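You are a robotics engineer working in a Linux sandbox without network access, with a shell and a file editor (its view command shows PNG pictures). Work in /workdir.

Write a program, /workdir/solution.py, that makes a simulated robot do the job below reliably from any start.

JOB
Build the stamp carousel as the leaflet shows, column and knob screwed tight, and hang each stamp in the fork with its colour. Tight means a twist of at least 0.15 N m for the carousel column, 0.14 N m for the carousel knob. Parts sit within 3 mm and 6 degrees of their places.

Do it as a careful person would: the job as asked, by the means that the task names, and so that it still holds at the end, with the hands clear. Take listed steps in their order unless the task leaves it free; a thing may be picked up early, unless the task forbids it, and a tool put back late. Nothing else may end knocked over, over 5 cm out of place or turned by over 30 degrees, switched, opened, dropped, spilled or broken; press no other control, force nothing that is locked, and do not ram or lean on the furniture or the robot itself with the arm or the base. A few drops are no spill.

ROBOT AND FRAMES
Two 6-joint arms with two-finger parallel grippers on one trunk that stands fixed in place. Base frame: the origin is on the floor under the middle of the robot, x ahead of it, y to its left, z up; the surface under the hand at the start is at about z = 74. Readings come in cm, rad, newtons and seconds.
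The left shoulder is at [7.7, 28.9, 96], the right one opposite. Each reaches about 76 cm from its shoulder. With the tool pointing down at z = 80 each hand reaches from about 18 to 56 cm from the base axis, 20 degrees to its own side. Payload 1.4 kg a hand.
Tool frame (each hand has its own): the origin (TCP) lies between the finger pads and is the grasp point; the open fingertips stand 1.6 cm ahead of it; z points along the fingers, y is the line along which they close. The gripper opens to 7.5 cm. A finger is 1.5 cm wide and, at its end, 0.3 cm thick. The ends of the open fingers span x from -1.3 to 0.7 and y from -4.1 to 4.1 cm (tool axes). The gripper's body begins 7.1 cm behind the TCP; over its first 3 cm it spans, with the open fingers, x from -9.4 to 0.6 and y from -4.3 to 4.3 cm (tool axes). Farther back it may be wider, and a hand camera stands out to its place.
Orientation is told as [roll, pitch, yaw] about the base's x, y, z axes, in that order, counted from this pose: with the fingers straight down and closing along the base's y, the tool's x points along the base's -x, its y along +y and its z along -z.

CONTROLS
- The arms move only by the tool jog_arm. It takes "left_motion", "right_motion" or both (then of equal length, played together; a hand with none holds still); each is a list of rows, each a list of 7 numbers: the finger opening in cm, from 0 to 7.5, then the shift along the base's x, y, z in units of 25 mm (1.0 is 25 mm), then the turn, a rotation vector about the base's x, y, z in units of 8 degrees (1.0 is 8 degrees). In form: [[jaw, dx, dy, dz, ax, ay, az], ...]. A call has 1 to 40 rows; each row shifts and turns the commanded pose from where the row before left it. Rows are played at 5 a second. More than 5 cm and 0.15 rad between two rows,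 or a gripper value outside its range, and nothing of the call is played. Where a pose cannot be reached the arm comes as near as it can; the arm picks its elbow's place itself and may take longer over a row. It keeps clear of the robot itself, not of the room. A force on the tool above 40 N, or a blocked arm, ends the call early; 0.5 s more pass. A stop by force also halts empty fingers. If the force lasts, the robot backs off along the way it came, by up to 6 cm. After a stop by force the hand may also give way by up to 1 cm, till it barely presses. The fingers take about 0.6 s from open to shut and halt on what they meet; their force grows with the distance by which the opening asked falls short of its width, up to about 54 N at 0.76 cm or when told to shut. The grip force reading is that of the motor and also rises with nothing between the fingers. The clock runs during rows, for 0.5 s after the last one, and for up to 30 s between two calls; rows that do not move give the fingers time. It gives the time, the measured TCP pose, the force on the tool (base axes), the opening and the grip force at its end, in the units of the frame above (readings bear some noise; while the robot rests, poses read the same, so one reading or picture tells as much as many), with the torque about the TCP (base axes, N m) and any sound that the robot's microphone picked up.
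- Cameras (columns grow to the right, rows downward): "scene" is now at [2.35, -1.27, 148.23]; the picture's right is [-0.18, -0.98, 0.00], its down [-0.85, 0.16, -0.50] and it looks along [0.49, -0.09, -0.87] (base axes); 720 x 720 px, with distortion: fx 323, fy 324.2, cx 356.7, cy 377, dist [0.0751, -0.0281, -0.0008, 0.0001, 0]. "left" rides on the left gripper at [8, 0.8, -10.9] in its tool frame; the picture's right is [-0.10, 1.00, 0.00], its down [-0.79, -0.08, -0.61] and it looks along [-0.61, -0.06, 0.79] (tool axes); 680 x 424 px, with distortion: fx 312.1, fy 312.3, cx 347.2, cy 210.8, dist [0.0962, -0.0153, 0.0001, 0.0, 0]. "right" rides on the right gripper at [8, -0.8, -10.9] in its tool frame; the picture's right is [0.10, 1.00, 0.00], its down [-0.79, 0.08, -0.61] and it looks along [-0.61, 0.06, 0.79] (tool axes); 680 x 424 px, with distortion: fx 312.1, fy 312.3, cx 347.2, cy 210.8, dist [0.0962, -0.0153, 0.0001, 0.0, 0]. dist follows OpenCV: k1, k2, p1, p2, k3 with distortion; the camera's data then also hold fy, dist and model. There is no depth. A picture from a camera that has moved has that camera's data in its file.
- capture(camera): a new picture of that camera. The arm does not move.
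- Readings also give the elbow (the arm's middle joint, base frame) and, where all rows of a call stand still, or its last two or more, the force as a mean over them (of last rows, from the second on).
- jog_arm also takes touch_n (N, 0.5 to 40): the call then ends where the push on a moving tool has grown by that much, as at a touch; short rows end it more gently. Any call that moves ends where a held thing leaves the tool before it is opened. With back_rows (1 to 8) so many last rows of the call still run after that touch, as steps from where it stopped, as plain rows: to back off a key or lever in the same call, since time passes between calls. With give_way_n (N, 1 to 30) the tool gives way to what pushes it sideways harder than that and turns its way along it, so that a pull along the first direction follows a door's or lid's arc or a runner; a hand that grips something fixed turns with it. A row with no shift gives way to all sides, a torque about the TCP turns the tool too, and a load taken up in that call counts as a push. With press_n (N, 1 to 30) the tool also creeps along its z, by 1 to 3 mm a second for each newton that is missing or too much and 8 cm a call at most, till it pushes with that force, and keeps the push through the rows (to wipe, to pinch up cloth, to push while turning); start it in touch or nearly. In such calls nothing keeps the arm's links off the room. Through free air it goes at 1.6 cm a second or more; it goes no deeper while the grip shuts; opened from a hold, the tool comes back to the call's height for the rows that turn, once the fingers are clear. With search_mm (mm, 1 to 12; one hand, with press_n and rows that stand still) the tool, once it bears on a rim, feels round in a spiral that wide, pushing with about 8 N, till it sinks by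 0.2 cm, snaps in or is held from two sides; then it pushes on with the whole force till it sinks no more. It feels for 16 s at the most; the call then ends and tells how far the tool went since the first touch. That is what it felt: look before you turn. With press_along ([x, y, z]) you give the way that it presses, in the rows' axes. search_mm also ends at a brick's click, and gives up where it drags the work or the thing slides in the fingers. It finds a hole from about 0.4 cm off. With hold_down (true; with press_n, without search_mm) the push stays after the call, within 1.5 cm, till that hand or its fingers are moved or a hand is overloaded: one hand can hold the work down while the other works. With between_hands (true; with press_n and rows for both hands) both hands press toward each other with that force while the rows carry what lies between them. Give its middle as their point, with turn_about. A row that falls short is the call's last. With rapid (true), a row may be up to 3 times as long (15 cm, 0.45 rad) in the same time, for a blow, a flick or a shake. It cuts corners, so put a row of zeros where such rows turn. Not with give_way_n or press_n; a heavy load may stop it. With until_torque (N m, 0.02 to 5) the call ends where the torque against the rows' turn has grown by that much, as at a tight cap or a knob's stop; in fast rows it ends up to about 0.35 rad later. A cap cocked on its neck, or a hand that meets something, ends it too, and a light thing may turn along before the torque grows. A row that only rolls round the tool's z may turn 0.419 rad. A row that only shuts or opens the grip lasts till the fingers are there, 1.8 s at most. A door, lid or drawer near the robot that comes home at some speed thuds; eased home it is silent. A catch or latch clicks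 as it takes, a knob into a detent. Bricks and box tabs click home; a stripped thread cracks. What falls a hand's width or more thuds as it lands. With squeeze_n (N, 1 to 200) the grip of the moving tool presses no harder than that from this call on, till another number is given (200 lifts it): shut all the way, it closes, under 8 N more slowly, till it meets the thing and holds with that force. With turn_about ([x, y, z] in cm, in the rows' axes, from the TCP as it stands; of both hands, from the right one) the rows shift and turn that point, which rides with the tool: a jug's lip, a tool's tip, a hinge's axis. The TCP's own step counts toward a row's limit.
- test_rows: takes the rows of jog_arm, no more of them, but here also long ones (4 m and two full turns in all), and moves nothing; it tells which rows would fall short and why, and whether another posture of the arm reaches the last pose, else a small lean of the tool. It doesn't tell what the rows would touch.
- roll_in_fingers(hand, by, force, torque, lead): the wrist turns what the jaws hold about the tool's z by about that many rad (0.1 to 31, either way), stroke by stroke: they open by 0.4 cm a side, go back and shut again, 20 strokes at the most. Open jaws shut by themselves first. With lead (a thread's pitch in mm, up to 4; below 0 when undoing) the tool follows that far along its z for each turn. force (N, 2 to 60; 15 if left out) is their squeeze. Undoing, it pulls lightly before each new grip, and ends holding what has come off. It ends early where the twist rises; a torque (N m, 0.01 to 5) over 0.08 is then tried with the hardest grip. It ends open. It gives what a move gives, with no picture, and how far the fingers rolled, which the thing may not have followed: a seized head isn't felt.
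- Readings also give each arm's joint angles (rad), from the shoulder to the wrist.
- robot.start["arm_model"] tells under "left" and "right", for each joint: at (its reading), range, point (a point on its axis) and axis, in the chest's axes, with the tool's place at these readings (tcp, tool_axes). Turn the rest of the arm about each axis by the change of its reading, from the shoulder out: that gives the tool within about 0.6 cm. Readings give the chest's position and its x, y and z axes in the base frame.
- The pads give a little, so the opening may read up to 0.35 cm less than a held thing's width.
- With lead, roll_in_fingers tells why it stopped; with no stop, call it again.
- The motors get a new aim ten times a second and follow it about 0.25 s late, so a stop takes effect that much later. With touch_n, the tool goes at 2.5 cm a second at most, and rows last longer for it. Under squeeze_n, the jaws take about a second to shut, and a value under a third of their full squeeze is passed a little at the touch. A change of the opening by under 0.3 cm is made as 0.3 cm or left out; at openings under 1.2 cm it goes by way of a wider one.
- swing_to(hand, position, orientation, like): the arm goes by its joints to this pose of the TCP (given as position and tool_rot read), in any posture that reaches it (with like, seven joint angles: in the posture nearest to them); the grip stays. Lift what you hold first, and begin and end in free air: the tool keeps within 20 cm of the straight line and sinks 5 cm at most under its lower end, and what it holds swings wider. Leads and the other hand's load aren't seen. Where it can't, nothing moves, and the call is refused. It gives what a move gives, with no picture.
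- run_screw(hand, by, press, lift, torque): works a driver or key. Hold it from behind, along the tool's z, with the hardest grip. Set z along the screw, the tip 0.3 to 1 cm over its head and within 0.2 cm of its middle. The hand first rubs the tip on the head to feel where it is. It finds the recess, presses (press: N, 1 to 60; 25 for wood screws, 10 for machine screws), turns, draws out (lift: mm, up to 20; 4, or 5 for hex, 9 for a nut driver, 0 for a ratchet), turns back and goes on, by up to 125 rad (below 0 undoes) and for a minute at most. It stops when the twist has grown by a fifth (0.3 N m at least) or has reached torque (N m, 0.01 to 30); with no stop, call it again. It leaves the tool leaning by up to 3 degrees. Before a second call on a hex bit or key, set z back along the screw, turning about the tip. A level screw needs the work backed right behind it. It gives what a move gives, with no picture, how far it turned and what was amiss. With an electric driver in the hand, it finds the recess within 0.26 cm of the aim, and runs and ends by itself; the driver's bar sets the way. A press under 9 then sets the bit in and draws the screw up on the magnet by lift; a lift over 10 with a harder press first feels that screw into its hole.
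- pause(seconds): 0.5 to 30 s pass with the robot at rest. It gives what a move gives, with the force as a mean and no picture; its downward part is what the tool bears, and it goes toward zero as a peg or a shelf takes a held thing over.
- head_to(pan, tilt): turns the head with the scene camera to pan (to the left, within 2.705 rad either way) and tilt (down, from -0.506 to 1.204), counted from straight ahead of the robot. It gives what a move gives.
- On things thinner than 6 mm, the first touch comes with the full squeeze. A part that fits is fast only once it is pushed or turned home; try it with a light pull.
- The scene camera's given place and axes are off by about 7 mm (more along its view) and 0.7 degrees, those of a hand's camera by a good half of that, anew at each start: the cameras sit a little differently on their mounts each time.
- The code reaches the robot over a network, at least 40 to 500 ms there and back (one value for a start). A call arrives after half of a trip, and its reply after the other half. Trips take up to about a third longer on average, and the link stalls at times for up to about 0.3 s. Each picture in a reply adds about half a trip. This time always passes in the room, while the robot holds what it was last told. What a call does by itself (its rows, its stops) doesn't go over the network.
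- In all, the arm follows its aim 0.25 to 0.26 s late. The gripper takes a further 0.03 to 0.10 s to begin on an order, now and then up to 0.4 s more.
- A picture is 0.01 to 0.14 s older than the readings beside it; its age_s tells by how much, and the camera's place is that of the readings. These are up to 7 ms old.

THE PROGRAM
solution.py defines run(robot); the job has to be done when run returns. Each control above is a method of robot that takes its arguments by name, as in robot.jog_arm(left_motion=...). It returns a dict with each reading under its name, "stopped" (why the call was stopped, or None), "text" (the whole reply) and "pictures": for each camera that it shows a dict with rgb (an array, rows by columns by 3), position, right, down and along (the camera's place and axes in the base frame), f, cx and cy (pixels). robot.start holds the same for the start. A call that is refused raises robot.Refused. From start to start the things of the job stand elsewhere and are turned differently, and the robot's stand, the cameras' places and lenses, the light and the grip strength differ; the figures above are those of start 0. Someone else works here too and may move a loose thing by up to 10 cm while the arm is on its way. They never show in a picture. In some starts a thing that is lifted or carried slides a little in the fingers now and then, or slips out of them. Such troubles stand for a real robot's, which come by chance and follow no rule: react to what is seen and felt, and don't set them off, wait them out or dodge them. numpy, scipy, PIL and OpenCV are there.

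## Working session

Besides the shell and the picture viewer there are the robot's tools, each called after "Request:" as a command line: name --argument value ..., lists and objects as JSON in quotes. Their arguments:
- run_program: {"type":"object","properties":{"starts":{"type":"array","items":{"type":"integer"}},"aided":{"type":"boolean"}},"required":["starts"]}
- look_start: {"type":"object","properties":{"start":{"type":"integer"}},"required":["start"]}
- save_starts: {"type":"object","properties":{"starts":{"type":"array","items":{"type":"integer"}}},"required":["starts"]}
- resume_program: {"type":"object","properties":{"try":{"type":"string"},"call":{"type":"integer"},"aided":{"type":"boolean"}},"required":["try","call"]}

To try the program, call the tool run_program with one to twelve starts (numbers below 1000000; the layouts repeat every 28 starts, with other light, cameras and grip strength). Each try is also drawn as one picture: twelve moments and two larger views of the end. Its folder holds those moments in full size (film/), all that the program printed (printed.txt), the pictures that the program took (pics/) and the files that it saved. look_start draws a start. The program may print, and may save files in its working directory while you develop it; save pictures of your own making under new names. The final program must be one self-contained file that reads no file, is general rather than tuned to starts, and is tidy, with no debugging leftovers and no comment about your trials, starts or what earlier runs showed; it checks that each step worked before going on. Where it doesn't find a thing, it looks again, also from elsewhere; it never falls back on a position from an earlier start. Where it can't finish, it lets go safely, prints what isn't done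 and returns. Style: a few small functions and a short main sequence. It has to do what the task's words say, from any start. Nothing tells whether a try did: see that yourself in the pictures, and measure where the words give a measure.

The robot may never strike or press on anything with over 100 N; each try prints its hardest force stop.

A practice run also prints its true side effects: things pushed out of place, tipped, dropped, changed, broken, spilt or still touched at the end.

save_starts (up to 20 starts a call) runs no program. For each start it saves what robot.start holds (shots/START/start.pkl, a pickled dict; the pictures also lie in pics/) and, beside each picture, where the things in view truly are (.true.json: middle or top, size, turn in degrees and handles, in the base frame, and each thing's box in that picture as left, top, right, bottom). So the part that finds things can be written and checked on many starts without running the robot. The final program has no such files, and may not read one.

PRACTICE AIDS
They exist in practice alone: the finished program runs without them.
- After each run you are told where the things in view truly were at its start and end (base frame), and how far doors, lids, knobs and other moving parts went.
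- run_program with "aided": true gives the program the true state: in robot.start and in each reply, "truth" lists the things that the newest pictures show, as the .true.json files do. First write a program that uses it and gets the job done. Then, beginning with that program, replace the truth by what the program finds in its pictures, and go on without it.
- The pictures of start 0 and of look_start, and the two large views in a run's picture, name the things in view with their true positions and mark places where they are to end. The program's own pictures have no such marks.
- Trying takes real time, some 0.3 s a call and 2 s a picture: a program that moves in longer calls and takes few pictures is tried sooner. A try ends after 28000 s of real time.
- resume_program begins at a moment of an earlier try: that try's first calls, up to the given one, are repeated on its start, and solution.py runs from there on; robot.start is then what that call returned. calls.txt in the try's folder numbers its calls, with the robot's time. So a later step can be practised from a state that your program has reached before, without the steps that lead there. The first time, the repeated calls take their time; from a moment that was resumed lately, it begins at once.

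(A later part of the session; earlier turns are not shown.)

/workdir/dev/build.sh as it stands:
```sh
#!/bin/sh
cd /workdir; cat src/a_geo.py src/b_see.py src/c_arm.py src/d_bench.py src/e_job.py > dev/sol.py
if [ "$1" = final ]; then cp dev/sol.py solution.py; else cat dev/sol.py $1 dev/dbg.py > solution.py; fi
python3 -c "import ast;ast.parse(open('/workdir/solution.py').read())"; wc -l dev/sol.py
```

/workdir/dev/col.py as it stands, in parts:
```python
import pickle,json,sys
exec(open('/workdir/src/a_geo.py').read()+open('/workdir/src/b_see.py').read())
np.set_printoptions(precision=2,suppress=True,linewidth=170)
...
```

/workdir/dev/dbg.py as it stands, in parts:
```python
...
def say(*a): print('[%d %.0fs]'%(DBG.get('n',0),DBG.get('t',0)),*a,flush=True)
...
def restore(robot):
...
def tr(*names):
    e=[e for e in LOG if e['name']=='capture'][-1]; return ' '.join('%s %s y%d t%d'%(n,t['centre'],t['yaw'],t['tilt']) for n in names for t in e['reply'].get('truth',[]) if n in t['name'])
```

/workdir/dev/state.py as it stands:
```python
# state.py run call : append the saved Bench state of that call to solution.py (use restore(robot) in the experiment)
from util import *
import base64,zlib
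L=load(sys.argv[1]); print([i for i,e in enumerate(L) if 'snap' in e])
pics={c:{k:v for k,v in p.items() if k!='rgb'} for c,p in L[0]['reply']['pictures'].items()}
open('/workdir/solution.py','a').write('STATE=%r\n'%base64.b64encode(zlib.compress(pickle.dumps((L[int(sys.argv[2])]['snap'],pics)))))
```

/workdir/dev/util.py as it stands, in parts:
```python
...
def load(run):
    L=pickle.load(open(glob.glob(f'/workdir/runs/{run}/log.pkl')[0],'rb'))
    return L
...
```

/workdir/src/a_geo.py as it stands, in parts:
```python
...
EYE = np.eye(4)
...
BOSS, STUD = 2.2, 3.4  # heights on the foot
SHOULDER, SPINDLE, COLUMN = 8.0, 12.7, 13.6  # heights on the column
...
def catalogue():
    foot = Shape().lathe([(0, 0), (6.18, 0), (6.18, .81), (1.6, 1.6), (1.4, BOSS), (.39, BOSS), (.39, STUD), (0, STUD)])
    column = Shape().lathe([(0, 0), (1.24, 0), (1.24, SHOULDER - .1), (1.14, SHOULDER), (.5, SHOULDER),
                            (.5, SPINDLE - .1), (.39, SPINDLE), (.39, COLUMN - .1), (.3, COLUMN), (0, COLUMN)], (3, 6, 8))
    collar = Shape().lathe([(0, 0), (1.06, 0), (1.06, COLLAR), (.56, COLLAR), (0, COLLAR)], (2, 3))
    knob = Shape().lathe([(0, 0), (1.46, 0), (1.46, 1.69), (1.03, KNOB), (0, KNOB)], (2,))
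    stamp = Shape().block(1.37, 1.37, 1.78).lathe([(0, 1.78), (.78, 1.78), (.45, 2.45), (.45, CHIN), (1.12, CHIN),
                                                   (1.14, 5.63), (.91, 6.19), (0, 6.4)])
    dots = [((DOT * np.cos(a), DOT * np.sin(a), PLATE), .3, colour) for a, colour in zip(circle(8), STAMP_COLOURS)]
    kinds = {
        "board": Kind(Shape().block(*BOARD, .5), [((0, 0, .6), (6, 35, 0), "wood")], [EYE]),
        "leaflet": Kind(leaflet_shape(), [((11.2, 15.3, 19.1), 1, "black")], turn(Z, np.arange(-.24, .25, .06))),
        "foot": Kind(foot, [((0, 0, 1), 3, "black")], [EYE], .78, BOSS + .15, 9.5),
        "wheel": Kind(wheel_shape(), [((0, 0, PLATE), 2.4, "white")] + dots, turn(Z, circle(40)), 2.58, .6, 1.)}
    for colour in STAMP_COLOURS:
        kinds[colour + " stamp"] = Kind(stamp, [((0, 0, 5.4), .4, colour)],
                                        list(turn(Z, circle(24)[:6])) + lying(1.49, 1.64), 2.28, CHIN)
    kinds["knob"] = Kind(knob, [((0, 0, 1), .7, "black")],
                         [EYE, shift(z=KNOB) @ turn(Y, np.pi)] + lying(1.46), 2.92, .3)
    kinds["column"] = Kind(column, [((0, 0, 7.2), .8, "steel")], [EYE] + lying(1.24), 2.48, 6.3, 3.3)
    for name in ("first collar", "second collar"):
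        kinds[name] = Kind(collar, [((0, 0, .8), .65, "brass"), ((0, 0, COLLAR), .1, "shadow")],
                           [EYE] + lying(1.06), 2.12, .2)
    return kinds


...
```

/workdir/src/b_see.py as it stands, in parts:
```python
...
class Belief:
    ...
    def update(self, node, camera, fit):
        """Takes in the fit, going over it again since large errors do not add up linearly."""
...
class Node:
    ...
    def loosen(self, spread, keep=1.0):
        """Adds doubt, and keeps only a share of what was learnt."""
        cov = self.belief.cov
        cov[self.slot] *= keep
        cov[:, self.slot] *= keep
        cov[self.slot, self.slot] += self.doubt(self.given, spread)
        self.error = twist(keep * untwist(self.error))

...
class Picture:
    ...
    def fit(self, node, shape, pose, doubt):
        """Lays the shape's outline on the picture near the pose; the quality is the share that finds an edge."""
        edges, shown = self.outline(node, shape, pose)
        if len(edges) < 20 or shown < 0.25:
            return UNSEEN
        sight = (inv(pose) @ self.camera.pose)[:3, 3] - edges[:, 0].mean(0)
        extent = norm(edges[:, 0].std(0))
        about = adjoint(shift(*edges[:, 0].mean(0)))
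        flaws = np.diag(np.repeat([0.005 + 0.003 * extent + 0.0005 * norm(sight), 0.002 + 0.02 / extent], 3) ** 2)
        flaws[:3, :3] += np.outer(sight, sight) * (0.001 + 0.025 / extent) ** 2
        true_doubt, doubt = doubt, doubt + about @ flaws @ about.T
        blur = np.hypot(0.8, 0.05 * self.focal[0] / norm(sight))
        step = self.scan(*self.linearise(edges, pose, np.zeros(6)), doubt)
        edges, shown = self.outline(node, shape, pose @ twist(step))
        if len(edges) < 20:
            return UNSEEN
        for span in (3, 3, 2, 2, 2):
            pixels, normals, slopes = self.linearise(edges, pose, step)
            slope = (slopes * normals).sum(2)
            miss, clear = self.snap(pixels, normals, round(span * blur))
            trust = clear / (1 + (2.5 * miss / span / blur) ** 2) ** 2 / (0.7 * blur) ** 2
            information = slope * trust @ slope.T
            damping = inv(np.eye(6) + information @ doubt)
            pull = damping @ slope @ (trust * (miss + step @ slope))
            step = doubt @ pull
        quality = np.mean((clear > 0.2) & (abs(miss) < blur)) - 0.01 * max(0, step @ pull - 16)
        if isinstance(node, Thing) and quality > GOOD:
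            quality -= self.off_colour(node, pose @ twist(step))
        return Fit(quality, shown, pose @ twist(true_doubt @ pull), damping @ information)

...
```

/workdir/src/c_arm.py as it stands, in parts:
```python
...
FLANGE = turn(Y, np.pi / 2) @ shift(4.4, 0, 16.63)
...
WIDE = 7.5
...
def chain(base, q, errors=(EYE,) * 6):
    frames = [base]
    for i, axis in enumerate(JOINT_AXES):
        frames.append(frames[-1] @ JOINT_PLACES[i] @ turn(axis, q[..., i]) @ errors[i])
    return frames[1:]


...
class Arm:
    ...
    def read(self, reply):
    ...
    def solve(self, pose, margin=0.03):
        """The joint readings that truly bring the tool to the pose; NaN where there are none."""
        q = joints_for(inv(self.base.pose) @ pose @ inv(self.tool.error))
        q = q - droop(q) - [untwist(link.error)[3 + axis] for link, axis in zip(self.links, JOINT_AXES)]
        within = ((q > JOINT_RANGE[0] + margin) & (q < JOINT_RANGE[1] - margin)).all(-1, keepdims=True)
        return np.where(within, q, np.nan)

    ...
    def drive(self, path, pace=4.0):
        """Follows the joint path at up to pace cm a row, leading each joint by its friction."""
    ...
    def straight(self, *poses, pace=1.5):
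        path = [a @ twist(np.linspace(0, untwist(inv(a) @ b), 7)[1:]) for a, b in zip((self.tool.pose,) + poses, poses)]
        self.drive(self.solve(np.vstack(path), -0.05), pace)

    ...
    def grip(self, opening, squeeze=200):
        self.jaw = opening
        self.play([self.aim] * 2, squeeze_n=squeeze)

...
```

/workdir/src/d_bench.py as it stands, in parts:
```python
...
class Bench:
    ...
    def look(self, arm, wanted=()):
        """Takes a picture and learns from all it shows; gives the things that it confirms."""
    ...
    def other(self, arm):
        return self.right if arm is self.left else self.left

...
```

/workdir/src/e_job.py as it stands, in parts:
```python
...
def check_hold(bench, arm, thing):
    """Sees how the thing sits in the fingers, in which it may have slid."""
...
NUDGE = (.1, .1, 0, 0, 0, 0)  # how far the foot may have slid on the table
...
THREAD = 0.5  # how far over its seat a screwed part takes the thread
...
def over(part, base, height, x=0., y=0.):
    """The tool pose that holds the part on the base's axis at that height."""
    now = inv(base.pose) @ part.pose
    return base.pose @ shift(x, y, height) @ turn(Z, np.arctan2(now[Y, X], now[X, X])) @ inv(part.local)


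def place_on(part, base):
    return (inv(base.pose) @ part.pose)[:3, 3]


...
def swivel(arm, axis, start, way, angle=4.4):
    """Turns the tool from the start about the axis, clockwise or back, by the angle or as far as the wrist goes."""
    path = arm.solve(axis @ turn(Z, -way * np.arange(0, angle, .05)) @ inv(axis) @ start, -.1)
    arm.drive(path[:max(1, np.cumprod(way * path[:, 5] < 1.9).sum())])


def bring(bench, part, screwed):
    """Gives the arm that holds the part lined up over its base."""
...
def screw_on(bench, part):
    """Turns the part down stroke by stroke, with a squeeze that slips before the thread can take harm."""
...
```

View /workdir/view/a.png

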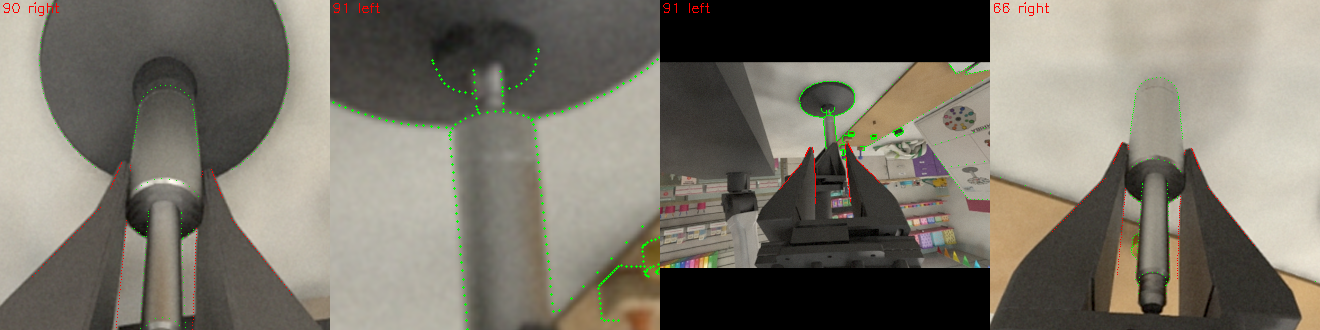

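```bash
cd /workdir/dev; python3 lg.py 015_start0 118 176 first,column | cut -c1-170 | grep -v "r [72] "; python3 lg.py 015_start0 186 215 wheel,column | cut -c1-170| grep -v "l [72] "; python3 lg.py 015_start0 232 244 second,column | cut -c1-170| grep -v "r [72] "
```

```text
119 286s r 15 29.2,-3.2,84.4 g2.5 F0,1,2 T0.00   
120 290s r 15 29.4,-3.1,84.3 g2.5 F-1,0,1 T0.00   
121 294s r 15 29.6,-3.3,84.2 g2.5 F-1,0,2 T0.05   
122 295s r 1 29.6,-3.3,84.2 g2.5 F-2,-1,0 T-0.02   
124 304s r 35 29.5,-3.4,84.3 g4.8 F0,2,0 T-0.05   
125 LOOK r colu:.94/.9 |fir [58.2,-30.6,75.2] t0 e[.34,-.28,.0] t0 |col [29.4,-3.4,83.0] t0 e[.29,-.09,.11] t0
126 LOOK l colu:1.03/.3 |fir [58.2,-30.6,75.2] t0 e[.34,-.28,.0] t0 |col [29.4,-3.4,83.0] t0 e[.3,-.09,.11] t0
128 312s r 15 29.2,-3.5,84.2 g2.5 F1,1,2 T0.26   
129 313s r 1 29.2,-3.5,84.2 g2.5 F-2,-1,0 T0.12   
131 317s r 8 29.4,-3.3,88.7 g4.9 F0,0,1 T-0.02   
132 LOOK l colu:.96/.9 |fir [58.2,-30.6,75.2] t0 e[.34,-.28,.0] t0 |col [29.4,-3.4,83.0] t0 e[.31,-.09,.02] t0
133 LOOK r colu:.90/1.0 |fir [58.2,-30.6,75.2] t0 e[.33,-.28,.0] t0 |col [29.4,-3.4,83.0] t0 e[.31,-.08,.01] t0
134 323s l 13 26.7,36.0,97.0 g7.5 F0,0,0 T0.03   
136 330s r 20 56.5,-31.1,80.4 g4.5 F0,-1,0 T0.01   
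137 LOOK r  |fir [58.2,-30.6,75.2] t0 e[.32,-.28,.0] t0 |col [29.4,-3.4,83.0] t0 e[.32,-.1,.0] t0
139 LOOK r  |fir [58.2,-30.6,75.2] t0 e[.31,-.28,.0] t0 |col [29.4,-3.4,83.0] t0 e[.32,-.1,.0] t0
141 338s r 11 57.9,-30.6,76.4 g4.5 F4,-1,3 T0.03   
142 341s r 12 58.0,-30.4,76.4 g4.5 F5,0,2 T0.01   
143 344s r 11 58.3,-30.3,77.0 g4.5 F1,0,0 T0.00   
145 348s r 6 58.3,-30.3,80.1 g2.0 F-4,1,0 T0.03   
146 LOOK r  |fir [58.2,-30.5,78.4] t1 e[.34,-.28,-.03] t1 |col [29.4,-3.4,83.0] t0 e[.32,-.1,.0] t0
147 353s r 18 29.2,-3.0,93.9 g2.0 F1,-1,0 T-0.02   
148 357s l 13 23.1,14.4,91.4 g7.5 F0,0,0 T0.03   
149 LOOK r colu:.81/1.0 |fir [29.3,-3.2,92.1] t1 e[.4,-.08,-.02] t1 |col [29.4,-3.4,83.0] t0 e[.33,-.11,.0] t0
150 LOOK l colu:1.01/1.0 |fir [29.3,-3.2,92.1] t1 e[.41,-.08,-.01] t1 |col [29.4,-3.4,83.0] t0 e[.33,-.12,.02] t0
155 LOOK r colu:.95/.8 |fir [29.4,-3.3,91.1] t2 e[.4,-.1,-.0] t0 |col [29.4,-3.4,83.0] t0 e[.33,-.13,.02] t0
156 LOOK l colu:1.01/1.0 |fir [29.4,-3.3,91.1] t2 e[.4,-.1,.0] t0 |col [29.4,-3.4,83.0] t0 e[.33,-.13,.03] t0
161 LOOK r colu:.82/.8 |fir [29.4,-3.5,91.0] t1 e[.35,-.14,.02] t0 |col [29.4,-3.4,83.0] t0 e[.33,-.12,.03] t0
162 LOOK l colu:1.02/1.0 |fir [29.4,-3.5,91.0] t1 e[.34,-.15,.02] t0 |col [29.4,-3.4,83.0] t0 e[.32,-.13,.04] t0
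164 LOOK r colu:.73/.9 |fir [29.3,-3.5,91.0] t1 e[.41,-.09,.04] t0 |col [29.4,-3.4,83.0] t0 e[.32,-.13,.03] t0
165 LOOK l colu:1.06/1.0 |fir [29.3,-3.5,91.0] t1 e[.41,-.09,.04] t0 |col [29.4,-3.4,83.0] t0 e[.32,-.13,.04] t0
167 LOOK r colu:.84/.9 |fir [29.4,-3.4,91.0] t1 e[.33,-.13,.07] t0 |col [29.4,-3.4,83.0] t0 e[.32,-.13,.04] t0
168 LOOK l colu:1.04/1.0 |fir [29.4,-3.4,91.0] t1 e[.33,-.13,.06] t0 |col [29.4,-3.4,83.0] t0 e[.32,-.13,.04] t0
169 388s r 9 29.2,-3.2,91.5 g2.0 F0,0,0 T-0.03   
170 390s r 8 29.2,-3.1,90.5 g2.0 F0,-1,0 T-0.01   
171 394s r 18 29.2,-3.1,86.7 g2.0 F0,-1,1 T-0.02   
172 396s r 1 29.1,-3.1,86.7 g2.0 F0,0,-1 T0.04   
174 399s r 8 28.5,-4.0,91.3 g4.5 F-1,0,-1 T0.02   
175 LOOK l colu:1.01/.9 |fir [29.4,-3.4,84.8] t0 e[.31,-.12,.0] t0 |col [29.4,-3.4,83.0] t0 e[.32,-.13,.04] t0
186 LOOK r whee:1.08/.8 |whe [50.9,7.9,79.4] t0 e[.35,-.16,-.02] t0 y-89/0 |col [29.4,-3.4,83.0] t0 e[.31,-.12,.04] t0
187 426s r 14 29.2,-3.4,94.7 g2.5 F2,2,-1 T-0.06   
188 429s l 13 22.9,14.5,91.3 g7.5 F-1,0,0 T0.01   
189 LOOK r whee:1.02/.8 |whe [29.5,-3.3,93.2] t0 e[.4,-.12,-.02] t0 y-68/0 |col [29.4,-3.4,83.0] t0 e[.31,-.12,.04] t0
190 LOOK l whee:-.16/.9 colu:1.01/.9 |whe [29.5,-3.3,93.2] t0 e[.4,-.12,-.02] t0 y-68/0 |col [29.4,-3.4,83.0] t0 e[.29,-.13,.04] t0
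191 432s r 7 29.0,-3.6,93.3 g2.5 F0,1,-1 T-0.04   
192 435s r 7 28.8,-3.7,92.9 g2.5 F0,-1,-2 T0.01   
193 437s r 7 28.9,-3.6,92.8 g2.5 F0,-1,-2 T0.02   
194 439s r 7 28.9,-3.6,92.8 g2.5 F-1,-1,-3 T-0.01   
195 LOOK r whee:1.01/.8 |whe [29.2,-3.5,91.3] t0 e[.38,-.1,-.0] t0 y-68/0 |col [29.4,-3.4,83.0] t0 e[.29,-.13,.04] t0
196 LOOK l whee:.48/.9 colu:1.09/.8 |whe [29.2,-3.5,91.3] t0 e[.37,-.1,-.0] t0 y-68/0 |col [29.4,-3.4,83.0] t0 e[.29,-.13,.05] t0
197 442s r 7 28.9,-3.6,93.1 g2.5 F1,0,-1 T-0.04   
198 LOOK r whee:1.01/.8 |whe [29.3,-3.5,91.6] t0 e[.32,-.06,.02] t0 y-68/0 |col [29.4,-3.4,83.0] t0 e[.29,-.13,.05] t0
199 LOOK l whee:.42/.9 colu:1.02/.8 |whe [29.3,-3.5,91.6] t0 e[.32,-.06,.02] t0 y-68/0 |col [29.4,-3.4,83.0] t0 e[.29,-.12,.05] t0
200 446s r 7 29.0,-3.5,93.1 g2.5 F-1,-2,-2 T-0.04   
201 LOOK r whee:1.02/.8 |whe [29.3,-3.4,91.5] t0 e[.43,-.15,.06] t0 y-68/0 |col [29.4,-3.4,83.0] t0 e[.29,-.12,.05] t0
202 LOOK l whee:.42/.9 colu:1.03/.8 |whe [29.3,-3.4,91.5] t0 e[.43,-.14,.07] t0 y-68/0 |col [29.4,-3.4,83.0] t0 e[.28,-.11,.05] t0
203 449s r 7 29.0,-3.4,92.9 g2.5 F1,0,-1 T0.00   
204 452s r 7 29.0,-3.6,92.9 g2.5 F0,-1,-1 T0.00   
205 454s r 7 28.9,-3.5,93.0 g2.5 F1,0,-2 T0.01   
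206 LOOK r whee:.99/.8 |whe [29.3,-3.4,91.4] t0 e[.33,-.13,.08] t0 y-67/0 |col [29.4,-3.4,83.0] t0 e[.28,-.11,.05] t0
207 LOOK l whee:.42/.9 colu:1.05/.8 |whe [29.3,-3.4,91.4] t0 e[.33,-.12,.08] t0 y-67/0 |col [29.4,-3.4,83.0] t0 e[.28,-.11,.05] t0
208 458s r 9 28.9,-3.5,91.7 g2.5 F0,-1,-2 T-0.05   
209 460s r 8 28.9,-3.5,90.5 g2.4 F0,-1,-3 T-0.01   
210 463s r 13 28.9,-3.5,88.0 g2.4 F0,0,0 T0.01   
211 464s r 1 28.9,-3.4,88.1 g2.4 F1,1,0 T0.01   
212 466s r 2 28.9,-3.4,88.1 g4.9 F1,1,0 T0.01   
213 468s r 8 27.6,-5.1,92.3 g4.9 F0,0,0 T-0.02   
214 LOOK l whee:.86/1.0 colu:.98/.6 |whe [29.4,-3.4,86.5] t0 e[.27,-.1,.03] t0 y-67/0 |col [29.4,-3.4,83.0] t0 e[.28,-.11,.06] t0
235 LOOK r  |sec [29.4,-3.4,91.0] t1 e[.34,-.08,.05] t0 |col [29.4,-3.4,83.0] t0 e[.3,-.09,.05] t0
236 LOOK l colu:1.00/.6 |sec [29.4,-3.4,91.0] t1 e[.34,-.08,.05] t0 |col [29.4,-3.4,83.0] t0 e[.3,-.1,.06] t0
237 515s r 9 29.1,-3.2,91.3 g1.9 F-1,-1,0 T0.01   
238 518s r 8 29.0,-3.2,90.2 g1.9 F-1,-1,-1 T-0.01   
239 520s r 6 29.0,-3.2,89.8 g1.9 F-1,-2,1 T-0.02   
240 521s r 1 29.0,-3.2,89.8 g1.9 F-1,-1,0 T0.01   
242 524s r 8 28.5,-4.0,94.4 g4.5 F0,0,0 T0.01   
243 LOOK l colu:.94/.6 |sec [29.4,-3.4,88.2] t0 e[.28,-.08,.02] t0 |col [29.4,-3.4,83.0] t0 e[.29,-.1,.06] t0
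```

```bash
cd /workdir/dev; python3 lg.py 015_start0 256 385 knob | cut -c1-170 | grep -v "r [1278] \|LOOK r\|g5" | awk '{printf "%s;  ", $0} NR%2==0{print ""}'; python3 lg.py 015_start0 385 476 red,orange,wheel | cut -c1-250| grep -v "[lr] [72] " | sed -e 's/|ora .46[^|]*//' | awk '$1>414 && $1<434 || $1>464'
```

```text
256 553s l 13 23.1,14.4,91.4 g7.5 F-1,-1,0 T0.02   ;  257 557s r 19 29.0,-3.2,94.3 g2.9 F0,0,0 T-0.04   ;  
259 LOOK l knob:.45/.4 |kno [29.0,-3.1,93.3] t1 e[.24,-.11,-.06] t0;  265 LOOK l knob:.42/.3 |kno [29.5,-3.3,91.5] t1 e[.26,-.1,-.03] t1;  
271 LOOK l knob:.42/.4 |kno [29.5,-3.4,91.5] t0 e[.29,-.15,-.12] t0;  276 LOOK l knob:.57/.4 |kno [29.5,-3.4,91.6] t0 e[.29,-.13,-.03] t0;  
280 LOOK l knob:.62/.3 |kno [29.5,-3.4,91.5] t0 e[.31,-.14,.04] t0;  283 599s r 9 29.4,-3.5,91.7 g2.9 F0,2,4 T0.06   ;  
285 604s r 15 29.2,-3.2,91.6 g2.9 F0,-1,1 T0.05   ;  286 608s r 15 29.4,-3.1,91.5 g2.9 F0,0,2 T0.05   ;  
287 612s r 14 29.6,-3.3,91.5 g2.9 F0,0,2 T0.05   ;  292 LOOK l knob:.54/.5 |kno [29.4,-3.4,90.6] t0 e[.27,-.13,.0] t0;  
294 630s r 15 29.3,-3.4,91.6 g2.9 F0,0,0 T0.06   ;  295 634s r 16 29.4,-3.2,91.6 g2.9 F-1,-1,1 T0.04   ;  
296 638s r 15 29.6,-3.2,91.5 g2.9 F0,0,1 T0.06   ;  301 LOOK l knob:.66/.5 |kno [29.4,-3.4,90.6] t0 e[.29,-.13,-.06] t0;  
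303 656s r 15 29.2,-3.4,91.6 g2.9 F0,1,1 T0.06   ;  304 659s r 15 29.3,-3.1,91.5 g2.9 F-1,0,0 T0.06   ;  
305 663s r 15 29.6,-3.2,91.5 g2.9 F-1,0,1 T0.04   ;  310 LOOK l knob:.66/.5 |kno [29.4,-3.4,90.5] t0 e[.29,-.14,-.04] t0;  
312 681s r 15 29.2,-3.2,91.6 g2.9 F1,-1,0 T0.03   ;  313 685s r 15 29.5,-3.1,91.5 g2.9 F0,-1,0 T0.07   ;  
314 689s r 14 29.7,-3.3,91.4 g2.9 F0,0,0 T0.01   ;  319 LOOK l knob:.65/.5 |kno [29.4,-3.4,90.4] t0 e[.28,-.12,-.02] t0;  
321 707s r 15 29.2,-3.1,91.5 g2.9 F1,0,0 T0.06   ;  322 711s r 15 29.5,-3.0,91.4 g2.9 F0,-1,1 T0.08   ;  
323 714s r 14 29.7,-3.4,91.4 g2.9 F0,0,2 T0.06   ;  328 LOOK l knob:.68/.6 |kno [29.4,-3.4,90.3] t0 e[.28,-.14,.01] t0;  
332 737s r 15 29.3,-3.2,91.3 g2.9 F1,0,4 T0.06   ;  333 741s r 16 29.5,-3.1,91.2 g2.9 F0,-1,2 T0.07   ;  
334 745s r 15 29.7,-3.3,91.2 g2.9 F0,0,3 T0.06   ;  339 LOOK l knob:.51/.4 |kno [29.4,-3.4,90.2] t0 e[.27,-.12,.01] t0;  
342 765s r 15 29.2,-3.3,90.8 g3.0 F2,1,2 T0.03   ;  343 769s r 15 29.3,-3.1,90.7 g3.0 F0,-2,2 T0.01   ;  
344 773s r 15 29.6,-3.2,90.6 g3.0 F1,-1,2 T0.07   ;  349 LOOK l knob:.58/.4 |kno [29.4,-3.4,90.2] t0 e[.3,-.13,-.02] t0;  
352 793s r 15 29.2,-3.4,90.8 g3.0 F3,0,2 T0.01   ;  353 797s r 15 29.2,-3.1,90.7 g3.0 F0,-1,-1 T0.02   ;  
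354 801s r 14 29.5,-3.1,90.6 g3.0 F-1,0,-1 T0.04   ;  359 LOOK l knob:.61/.5 |kno [29.4,-3.4,90.1] t0 e[.3,-.13,-.02] t0;  
361 819s r 15 29.2,-3.4,90.9 g3.0 F0,1,2 T0.07   ;  362 823s r 15 29.3,-3.1,90.8 g3.0 F1,0,2 T0.07   ;  
363 826s r 14 29.6,-3.2,90.8 g3.0 F-1,1,0 T0.05   ;  368 LOOK l knob:.66/.5 |kno [29.4,-3.4,90.0] t0 e[.28,-.11,-.04] t0;  
370 844s r 15 29.2,-3.4,90.9 g3.0 F0,-1,0 T0.01   ;  371 848s r 15 29.4,-3.1,90.9 g2.9 F0,-2,0 T0.20   ;  
376 LOOK l knob:.56/.5 |kno [29.4,-3.4,90.0] t0 e[.3,-.12,-.06] t0;  379 866s r 15 29.3,-2.8,90.9 g2.9 F1,1,3 T0.30   ;  
383 LOOK l knob:.87/1.0 |kno [29.4,-3.4,90.0] t0 e[.28,-.11,-.03] t0;  415 LOOK l red:1.03/.8 |red [29.4,24.1,80.3] t0 e[.5,-.04,.02] t0 y101/0 |whe [29.4,-3.4,86.5] t0 e[.28,-.08,.04] t0 y-68/0
416 940s l 30 33.6,-12.4,88.1 g2.1 F-1,3,-2 T0.00   
417 LOOK l red:1.07/.7 |red [34.0,-12.9,84.6] t1 e[.27,-.15,-.11] t1 y22/0 |whe [29.4,-3.4,86.5] t0 e[.31,-.08,.04] t0 y-68/0
420 948s l 10 32.8,-11.2,88.5 g2.1 F0,1,0 T-0.02   
422 953s l 12 31.7,-9.1,89.3 g2.1 F0,0,-1 T0.02   
423 LOOK l whee:.98/.4 red:1.10/.3 |red [31.9,-9.7,85.9] t1 e[.39,-.19,-.07] t1 y22/0 |whe [29.4,-3.4,86.5] t0 e[.31,-.08,.04] t0 y-67/0
424 957s l 9 31.8,-8.8,88.9 g2.1 F-2,1,0 T-0.01   
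426 961s l 8 31.8,-9.0,88.1 g2.1 F0,0,-1 T0.01   
428 965s l 6 31.7,-8.7,87.6 g2.1 F0,0,0 T0.00   
429 966s l 1 31.8,-8.7,87.6 g2.1 F0,0,1 T0.05   
431 970s l 8 31.4,-7.0,91.7 g4.7 F-1,0,-1 T-0.01   
432 LOOK l whee:.89/.5 |red [31.9,-9.3,84.3] t0 e[.27,-.19,-.01] t0 y23/0 |whe [29.4,-3.4,86.5] t0 e[.3,-.08,.04] t0 y-67/0
433 979s l 18 26.5,36.0,96.8 g4.7 F0,-1,0 T0.02   
466 LOOK r oran:.81/.8 red:1.00/.7 |red [31.9,-9.3,84.3] t0 e[.41,.03,-.02] t0 y23/0 |ora [29.3,-24.0,80.3] t0 e[.32,-.11,.1] t1 y-69/0 |whe [29.4,-3.4,86.5] t0 e[.33,-.09,.04] t0 y-67/0
467 1044s r 22 39.1,-7.0,88.4 g2.1 F2,0,0 T-0.04   
468 LOOK r whee:1.07/.5 red:.97/.4 oran:.73/.8 |red [31.9,-9.3,84.3] t0 e[.35,-.05,.02] t0 y23/0 |ora [39.4,-7.1,85.1] t0 e[.4,-.15,.09] t1 y-23/0 |whe [29.4,-3.4,86.5] t0 e[.33,-.09,.05] t0 y-67/0
473 1057s r 11 35.1,-5.7,88.7 g2.1 F-1,-1,0 T-0.03   
474 LOOK r whee:1.08/.5 red:1.15/.6 |red [31.9,-9.2,84.3] t0 e[.39,-.15,.04] t0 y24/0 |ora [35.4,-5.8,85.4] t0 e[.39,-.12,.03] t1 y-23/0 |whe [29.3,-3.4,86.5] t0 e[.42,-.09,.05] t0 y-67/0
475 LOOK r whee:1.04/.5 red:1.13/.5 |red [31.9,-9.2,84.3] t0 e[.4,-.15,.05] t0 y24/0 |ora [35.4,-5.8,85.4] t0 e[.4,-.12,.03] t1 y-23/0 |whe [29.3,-3.4,86.5] t0 e[.42,-.09,.05] t0 y-67/0
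```

```bash
cd /workdir/dev; python3 vw.py 015_start0 4 330 417:red:16 423:red:14 432:red:16 474:orange:14 276:knob:8 275:knob:8 196:wheel:20 328:knob:8 382:knob:10 384:knob:10 176:first:10 244:second:10 2>&1 | tail -1;  python3 vw.py 015_start0 4 330 417:red:16 423:red:14 432:red:16 474:orange:14 276:knob:8 275:knob:8 196:wheel:20 328:knob:8 383:knob:10 384:knob:10 176:first:10 244:second:10
```

```text
KeyError: 'camera'
```

View /workdir/view/a.png

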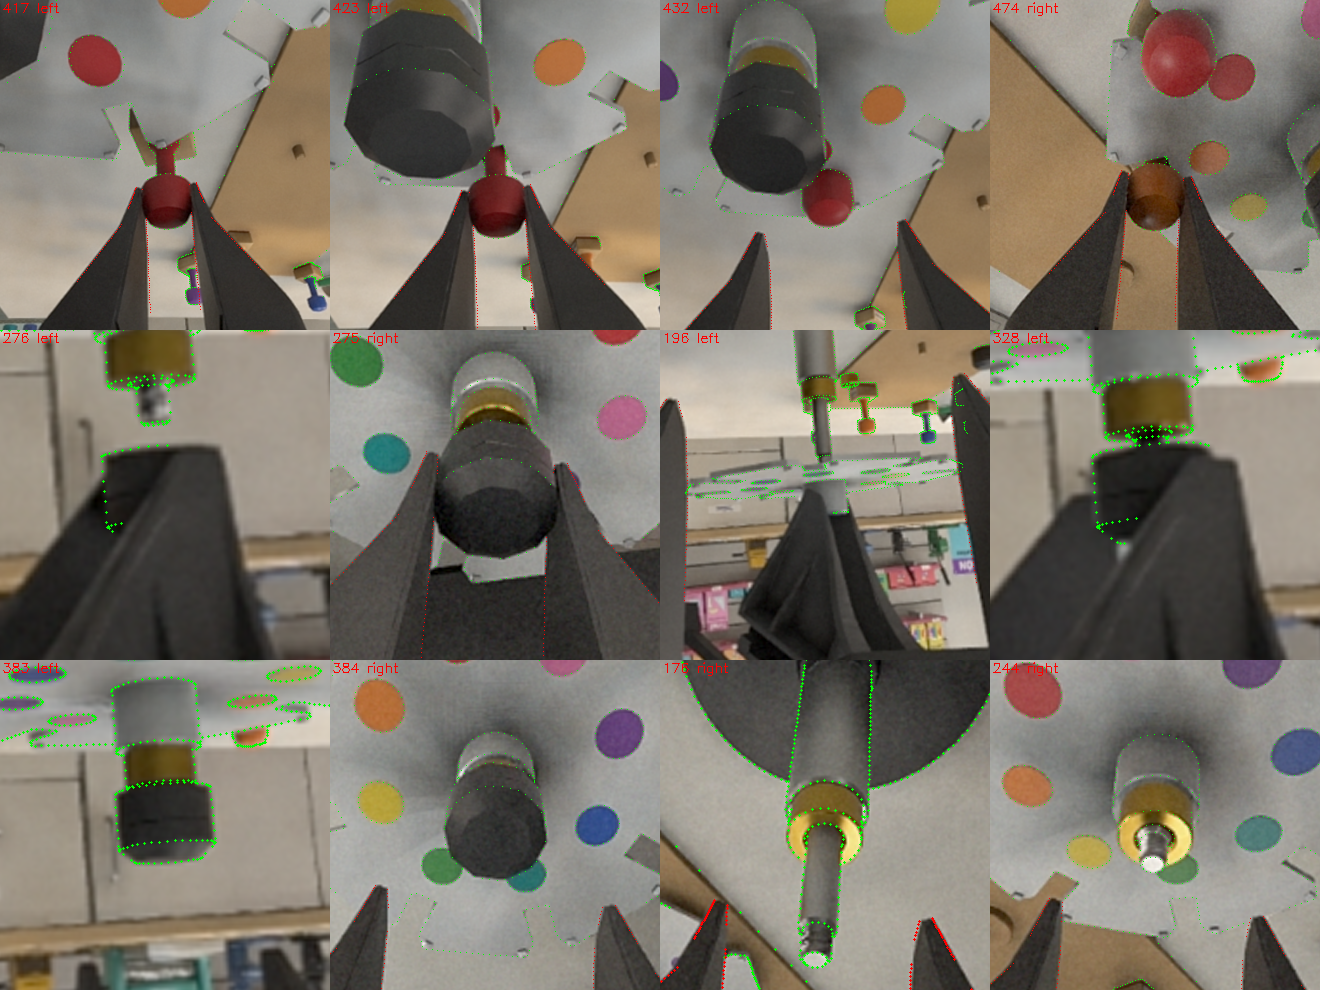

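```bash
cd /workdir
python3 - <<'E'
p='/workdir/src/b_see.py'; s=open(p).read()
s=s.replace("if len(edges) < 20 or shown < 0.25:","if len(edges) < 20 or shown < (0.1 if node.parent else 0.25):")
open(p,'w').write(s)
p='/workdir/src/a_geo.py'; s=open(p).read()
s=s.replace("2.58, .6, 1.)","2.58, .6, 1.7)")
open(p,'w').write(s)
E
cat > dev/x3.py <<'E'
def pecks(bench,arm,part,base,mouth,n):
    rng=np.random.default_rng(1)
    for i in range(n):
        d=rng.normal(size=2)*.2*(i%3>0)
        arm.straight(over(part,base,mouth+.5),pace=.5)
        if i%6==0: check_hold(bench,arm,part); bench.look(bench.other(arm))
        arm.straight(over(part,base,mouth+.5,*d),over(part,base,mouth+.1,*d),pace=.3); a=place_on(part,base)
        arm.straight(over(part,base,mouth-.8,*d),pace=.3); b=place_on(part,base); c=''
        if b[Z]>mouth-.3 or part.name=='knob':
            ring=np.arange(0,8*np.pi,.4); reach=.7*np.sin(ring/8)
            arm.drive(arm.solve(over(part,base,b[Z]-.35,d[0]+reach*np.cos(ring),d[1]+reach*np.sin(ring)),-.05),.3)
            arm.straight(over(part,base,mouth-.8,*d),pace=.3); c=place_on(part,base)
        say(d,a,b,c)
def run(robot):
    bench = restore(robot); T=bench.things; foot,col,knob=T['foot'],T['column'],T['knob']; arm=bench.right; o=bench.left
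    if col.parent is arm.tool:
        o.grip(WIDE); foot.loosen(NUDGE); check_hold(bench,arm,col); bench.look(o); say(place_on(col,foot),tr('column','foot'))
        pecks(bench,arm,col,foot,STUD,21)
    else:
        arm,base,mouth,seat=bring(bench,knob,True)
        pecks(bench,arm,knob,col,COLUMN,15)
        global bring_
        b0=bring; l0=let_go
        def lg(*a):
            for sq,ld in((22,-2),(28,-4),(35,-8),(200,-12)):
                arm.grip(0,sq); arm.load=ld; swivel(arm,col.pose,over(knob,col,SPINDLE),1,.3); bench.look(o); say(sq,arm.torque,arm.q[5],tr('knob','foot'))
            l0(*a)
        arm.straight(over(knob,col,mouth+.5),pace=.5); globals().update(bring=lambda *a,**k:(arm,base,mouth,seat),let_go=lg,THREAD=.75)
        screw_on(bench,knob)
E
sh dev/build.sh dev/x3.py; cd dev; python3 state.py 015_start5 96
```

```text
1259 dev/sol.py
[10, 34, 96]
```

Request:
resume_program --try "015_start5" --call 96 --aided true

```text
start 5: the program ran to its end; ended at 401 s after 81 calls; force stops 0; side effects: carousel column is still touched; picture: runs/016_start5/film.png
truly, at the start (base frame, cm): carousel foot middle [51.0, 1.0, 76.3], turned -90.0 degrees; brass collar middle [54.2, -22.1, 75.2], turned 35.0 degrees; brass collar middle [43.4, -19.6, 75.2], turned -83.0 degrees; red handled stamp middle [46.4, 33.5, 77.8], turned -52.0 degrees; orange handled stamp middle [43.5, -23.5, 77.8], turned 0.0 degrees; yellow handled stamp middle [53.0, 30.5, 77.8], turned -90.0 degrees; green handled stamp middle [33.6, 17.9, 77.2], turned 127.0 degrees; teal handled stamp middle [52.6, 37.7, 77.8], turned -177.0 degrees; blue handled stamp middle [56.6, -38.1, 77.6], turned -40.0 degrees; purple handled stamp middle [46.4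, -35.4, 77.8], turned -179.0 degrees; pink handled stamp middle [50.9, -41.4, 77.2], turned -157.0 degrees; carousel wheel middle [51.0, 18.0, 76.5], turned -90.0 degrees; carousel column middle [47.0, -10.5, 81.4], turned -90.0 degrees; carousel knob middle [60.9, -16.7, 75.4], turned 149.0 degrees; stamp board middle [51.0, 1.0, 75.2], turned -90.0 degrees; stamp carousel leaflet middle [72.1, 9.4, 87.3], turned -89.0 degrees
truly, at the end (base frame, cm): carousel foot middle [28.8, -3.7, 75.7], turned -118.0 degrees; brass collar middle [54.2, -22.1, 75.2], turned 35.0 degrees; brass collar middle [43.4, -19.6, 75.2], turned -83.0 degrees; orange handled stamp middle [43.5, -23.5, 77.8], turned 0.0 degrees; yellow handled stamp middle [53.0, 30.5, 77.8], turned -90.0 degrees; green handled stamp middle [33.6, 17.9, 77.2], turned 127.0 degrees; teal handled stamp middle [52.6, 37.7, 77.8], turned -177.0 degrees; blue handled stamp middle [56.6, -38.1, 77.6], turned -40.0 degrees; purple handled stamp middle [46.4, -35.4, 77.8], turned -179.0 degrees; pink handled stamp middle [50.9, -41.4, 77.2], turned -157.0 degrees; carousel wheel middle [51.0, 18.0, 76.5], turned -90.0 degrees; carousel column middle [28.8, -3.7, 83.5], turned 19.0 degrees; carousel knob middle [60.9, -16.7, 75.4], turned 149.0 degrees; stamp board middle [51.0, 1.0, 75.2], turned -90.0 degrees; stamp carousel leaflet middle [72.1, 9.4, 87.3], turned -89.0 degrees
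[4 222s] [ 0.08 -0.05  3.58] column [30.1, -3.1, 84.2] y36 t3 foot [30.1, -3.1, 75.7] y-112 t0
[12 244s] [0. 0.] [ 0.04 -0.09  3.55] [-0.03 -0.07  3.51] [-0.18  0.01  2.88]
[18 264s] [ 0.07 -0.26] [ 0.1  -0.2   3.55] [ 0.09 -0.19  3.52] [-0.3   0.03  2.89]
[21 271s] [0.18 0.09] [-0.39 -0.33  2.98] [-0.39 -0.31  2.95] 
[24 278s] [-0.  0.] [-0.48 -0.33  2.99] [-0.41 -0.35  2.91] 
[27 285s] [0.07 0.06] [-0.42 -0.36  2.95] [-0.39 -0.34  2.92] 
[30 292s] [0.01 0.11] [-0.41 -0.48  2.98] [-0.41 -0.45  2.94] 
[35 301s] [-0. -0.] [-0.03  0.33  2.88] [0.09 0.34 2.84] 
[38 308s] [-0.1   0.12] [-0.09  0.25  2.89] [-0.06  0.3   2.83] 
[41 315s] [ 0.01 -0.06] [-0.1   0.13  2.88] [-0.05  0.19  2.84] 
[44 322s] [-0. -0.] [-0.1   0.08  2.88] [-0.08  0.18  2.86] 
[47 328s] [ 0.   -0.06] [-0.1   0.07  2.88] [-0.1   0.16  2.85] 
[50 336s] [0.26 0.2 ] [-0.12  0.06  2.87] [-0.04  0.13  2.87] 
[55 344s] [-0. -0.] [-0.47  0.22  2.84] [-0.36  0.17  2.79] 
[58 351s] [-0.03 -0.08] [-0.38  0.13  2.82] [-0.32  0.1   2.8 ] 
[61 358s] [0.04 0.04] [-0.3   0.02  2.83] [-0.34  0.15  2.78] 
[64 364s] [ 0. -0.] [-0.27 -0.01  2.83] [-0.34  0.09  2.79] 
[67 372s] [-0.08  0.41] [-0.66  0.07  2.85] [-0.47  0.03  2.87] 
[70 379s] [0.13 0.13] [-0.39 -0.03  2.91] [-0.34 -0.06  2.86] 
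[75 387s] [-0. -0.] [-0.36  0.35  2.82] [-0.2   0.3   2.78] 
[78 394s] [0.03 0.02] [-0.25  0.21  2.85] [-0.24  0.31  2.78] 
[81 401s] [-0.25 -0.14] [-0.31  0.26  2.84] [-0.22  0.3   2.8 ] 
[81 401s] real 242 cpu 2 pics 10
```

```bash
cd /workdir; sed -i 's/reach=.7\*np.sin/reach=.45*np.sin/; s/        say(d,a,b,c)/        say(d,a,b,c)\n        if a[Z]<mouth-.15: break/; s/if b\[Z\]>mouth-.3 or part.name==.knob.:/if i>=10:/' dev/x3.py; sh dev/build.sh dev/x3.py; cd dev; python3 state.py 015_start0 244
```

```text
1259 dev/sol.py
[10, 30, 133, 176, 215, 244, 384, 432, 475]
```

Request:
resume_program --try "015_start0" --call 244 --aided true

```text
start 0: the program ran to its end; ended at 896 s after 156 calls; force stops 0; side effects: none; picture: runs/017_start0/film.png
truly, at the start (base frame, cm): carousel foot middle [51.0, -9.0, 76.3], turned -90.0 degrees; brass collar middle [58.2, -30.6, 75.2], turned 89.0 degrees; brass collar middle [43.0, -31.2, 75.2], turned -101.0 degrees; red handled stamp middle [29.8, 23.0, 77.2], turned 101.0 degrees; orange handled stamp middle [46.5, -35.5, 77.8], turned -90.0 degrees; yellow handled stamp middle [53.9, 27.2, 77.8], turned -16.0 degrees; green handled stamp middle [46.5, 20.5, 77.8], turned -90.0 degrees; teal handled stamp middle [48.6, 25.1, 77.8], turned -5.0 degrees; blue handled stamp middle [59.8, -43.7, 77.8], turned 57.0 degrees; purple handled stamp middle [42.2, -42.0, 77.8], turned 134.0 degrees; pink handled stamp middle [65.0, -39.9, 77.2], turned 7.0 degrees; carousel wheel middle [51.0, 8.0, 76.5], turned -90.0 degrees; carousel column middle [47.0, -20.5, 81.4], turned -90.0 degrees; carousel knob middle [55.3, -21.8, 75.6], turned 11.0 degrees; stamp board middle [51.0, -9.0, 75.2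], turned -90.0 degrees
truly, at the end (base frame, cm): carousel foot middle [29.3, -3.4, 75.7], turned -67.0 degrees; brass collar middle [29.3, -3.4, 88.2], turned -14.0 degrees; orange handled stamp middle [46.5, -35.5, 77.8], turned -90.0 degrees; yellow handled stamp middle [53.9, 27.2, 77.8], turned -16.0 degrees; green handled stamp middle [46.5, 20.5, 77.8], turned -90.0 degrees; teal handled stamp middle [48.6, 25.1, 77.8], turned -5.0 degrees; blue handled stamp middle [59.8, -43.7, 77.8], turned 57.0 degrees; pink handled stamp middle [65.0, -39.9, 77.2], turned 7.0 degrees; carousel wheel middle [29.3, -3.4, 86.5], turned -68.0 degrees; carousel column middle [29.3, -3.4, 83.0], turned 59.0 degrees; carousel knob middle [29.3, -3.4, 90.0], turned 88.0 degrees; stamp board middle [51.0, -9.0, 75.2], turned -90.0 degrees
[38 597s] [0. 0.] [-0.01  0.05 13.52] [-0.08  0.02 13.35] 
[41 603s] [ 0.07 -0.26] [ 0.05 -0.13 13.55] [ 0.02  0.03 13.41] 
[44 610s] [0.18 0.09] [ 0.04  0.11 13.41] [ 0.1   0.11 13.39] 
[45 612s] > screw_on knob
[142 878s] 22 0.31 -0.42706075434441315 knob [29.3, -3.4, 90.0] y88 t0 foot [29.3, -3.4, 75.7] y-66 t0
[145 882s] 28 0.49 -0.2719028783083317 knob [29.3, -3.4, 90.0] y88 t0 foot [29.3, -3.4, 75.7] y-66 t0
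[148 885s] 35 0.53 -0.11659739931006041 knob [29.3, -3.4, 90.0] y88 t0 foot [29.3, -3.4, 75.7] y-66 t0
[151 889s] 200 0.94 -0.0006071831196467633 knob [29.3, -3.4, 90.0] y87 t0 foot [29.3, -3.4, 75.7] y-67 t0
[156 894s] real 577 cpu 12 pics 39
```

```bash
cd /workdir/dev
cat > st.py <<'E'
from util import *
for run in sys.argv[1:]:
    L=load(run); R={}
    prev={}
    for e in L:
        if 'steer' not in e: continue
        sd,path,q,bias=e['steer']; k='drive' if 'drive' in e else 'dither' if len(path)==7 else None
        if k:
            T=chain(EYE,np.array([q,path[-1]]))[-1]@FLANGE; s=np.sign(path[0]-path[-1]) if k=='dither' else np.sign(path[-2]-path[-1])
            R.setdefault((k,sd),[]).append(np.r_[np.degrees(q-path[-1]+bias),np.degrees(q-path[-1])*s,(T[0]-T[1])[:3,3],np.degrees(prev.get(sd,q)-path[-1])*s,np.degrees(bias)])
        prev[sd]=q
    for k,v in sorted(R.items()):
        v=np.array(v); print(run,k,len(v),'\n  q-aim mean',v[:,:6].mean(0),'sd',v[:,:6].std(0),'\n  overshoot mean',v[:,6:12].mean(0),'sd',v[:,6:12].std(0),'\n  xyz rms',np.sqrt((v[:,12:15]**2).mean(0)),'before',v[:,15:21].mean(0) if k[0]=='dither' else '','bias sd',v[:,21:].std(0))
E
python3 st.py 015_start0 015_start5
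```

```text
015_start0 ('dither', 'left') 15 
  q-aim mean [ 0.02  0.26  0.01  0.19 -0.03  0.09] sd [0.12 0.61 0.42 0.35 0.16 0.13] 
  overshoot mean [-0.09 -0.38 -0.09 -0.05 -0.1  -0.08] sd [0.09 0.5  0.49 0.45 0.17 0.1 ] 
  xyz rms [0.1  0.15 0.35] before [-0.11 -1.   -0.81 -0.65 -0.23 -0.14] bias sd [0.09 0.48 0.25 0.21 0.1  0.11]
015_start0 ('dither', 'right') 89 
  q-aim mean [-0.11 -0.02 -0.18  0.61  0.06  0.09] sd [0.18 0.37 0.39 0.49 0.24 0.33] 
  overshoot mean [-0.08 -0.14 -0.1  -0.13 -0.09 -0.15] sd [0.13 0.27 0.39 0.34 0.16 0.17] 
  xyz rms [0.15 0.12 0.25] before [-0.17 -0.33 -0.51 -0.53 -0.17 -0.23] bias sd [0.15 0.32 0.3  0.43 0.21 0.3 ]
015_start0 ('drive', 'left') 26 
  q-aim mean [0.04 0.1  0.03 0.13 0.   0.03] sd [0.11 0.34 0.21 0.29 0.18 0.21] 
  overshoot mean [ 0.03  0.26 -0.02  0.03 -0.01  0.01] sd [0.11 0.48 0.28 0.28 0.18 0.19] 
  xyz rms [0.15 0.09 0.26] before  bias sd [0.06 0.36 0.19 0.08 0.09 0.07]
015_start0 ('drive', 'right') 123 
  q-aim mean [-0.1   0.06 -0.26  0.5   0.1  -0.3 ] sd [0.18 0.41 0.38 0.47 0.24 0.64] 
  overshoot mean [ 0.02  0.12  0.04  0.07  0.1  -0.45] sd [0.17 0.39 0.4  0.46 0.25 0.56] 
  xyz rms [0.14 0.16 0.19] before  bias sd [0.16 0.3  0.27 0.4  0.18 0.21]
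015_start5 ('dither', 'left') 8 
  q-aim mean [-0.09  0.13  0.58 -0.24  0.   -0.17] sd [0.17 0.27 0.28 0.16 0.14 0.28] 
  overshoot mean [-0.12 -0.22 -0.03 -0.11 -0.07 -0.18] sd [0.13 0.22 0.32 0.16 0.1  0.23] 
  xyz rms [0.13 0.21 0.34] before [-0.21 -0.34 -0.35 -0.52 -0.27 -0.34] bias sd [0.12 0.26 0.16 0.16 0.09 0.21]
015_start5 ('dither', 'right') 20 
  q-aim mean [-0.12  0.01  0.14  0.01  0.03 -0.2 ] sd [0.14 0.21 0.33 0.23 0.24 0.2 ] 
  overshoot mean [-0.01 -0.14 -0.12  0.   -0.14 -0.13] sd [0.12 0.28 0.27 0.24 0.2  0.19] 
  xyz rms [0.17 0.1  0.23] before [-0.13 -0.41 -0.4  -0.53 -0.28 -0.25] bias sd [0.12 0.18 0.26 0.18 0.18 0.15]
015_start5 ('drive', 'left') 10 
  q-aim mean [-0.04  0.21  0.3  -0.13 -0.02 -0.03] sd [0.11 0.44 0.28 0.59 0.28 0.21] 
  overshoot mean [ 0.02  0.12 -0.25  0.01 -0.06 -0.04] sd [0.09 0.71 0.33 0.77 0.19 0.22] 
  xyz rms [0.18 0.16 0.49] before  bias sd [0.12 0.31 0.33 0.28 0.09 0.17]
015_start5 ('drive', 'right') 18 
  q-aim mean [-0.04 -0.04  0.16  0.23 -0.08  0.04] sd [0.1  0.32 0.41 0.71 0.26 0.34] 
  overshoot mean [-0.01  0.02 -0.02  0.21  0.15 -0.  ] sd [0.11 0.45 0.42 0.78 0.18 0.33] 
  xyz rms [0.24 0.12 0.36] before  bias sd [0.12 0.28 0.23 0.14 0.05 0.16]
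```

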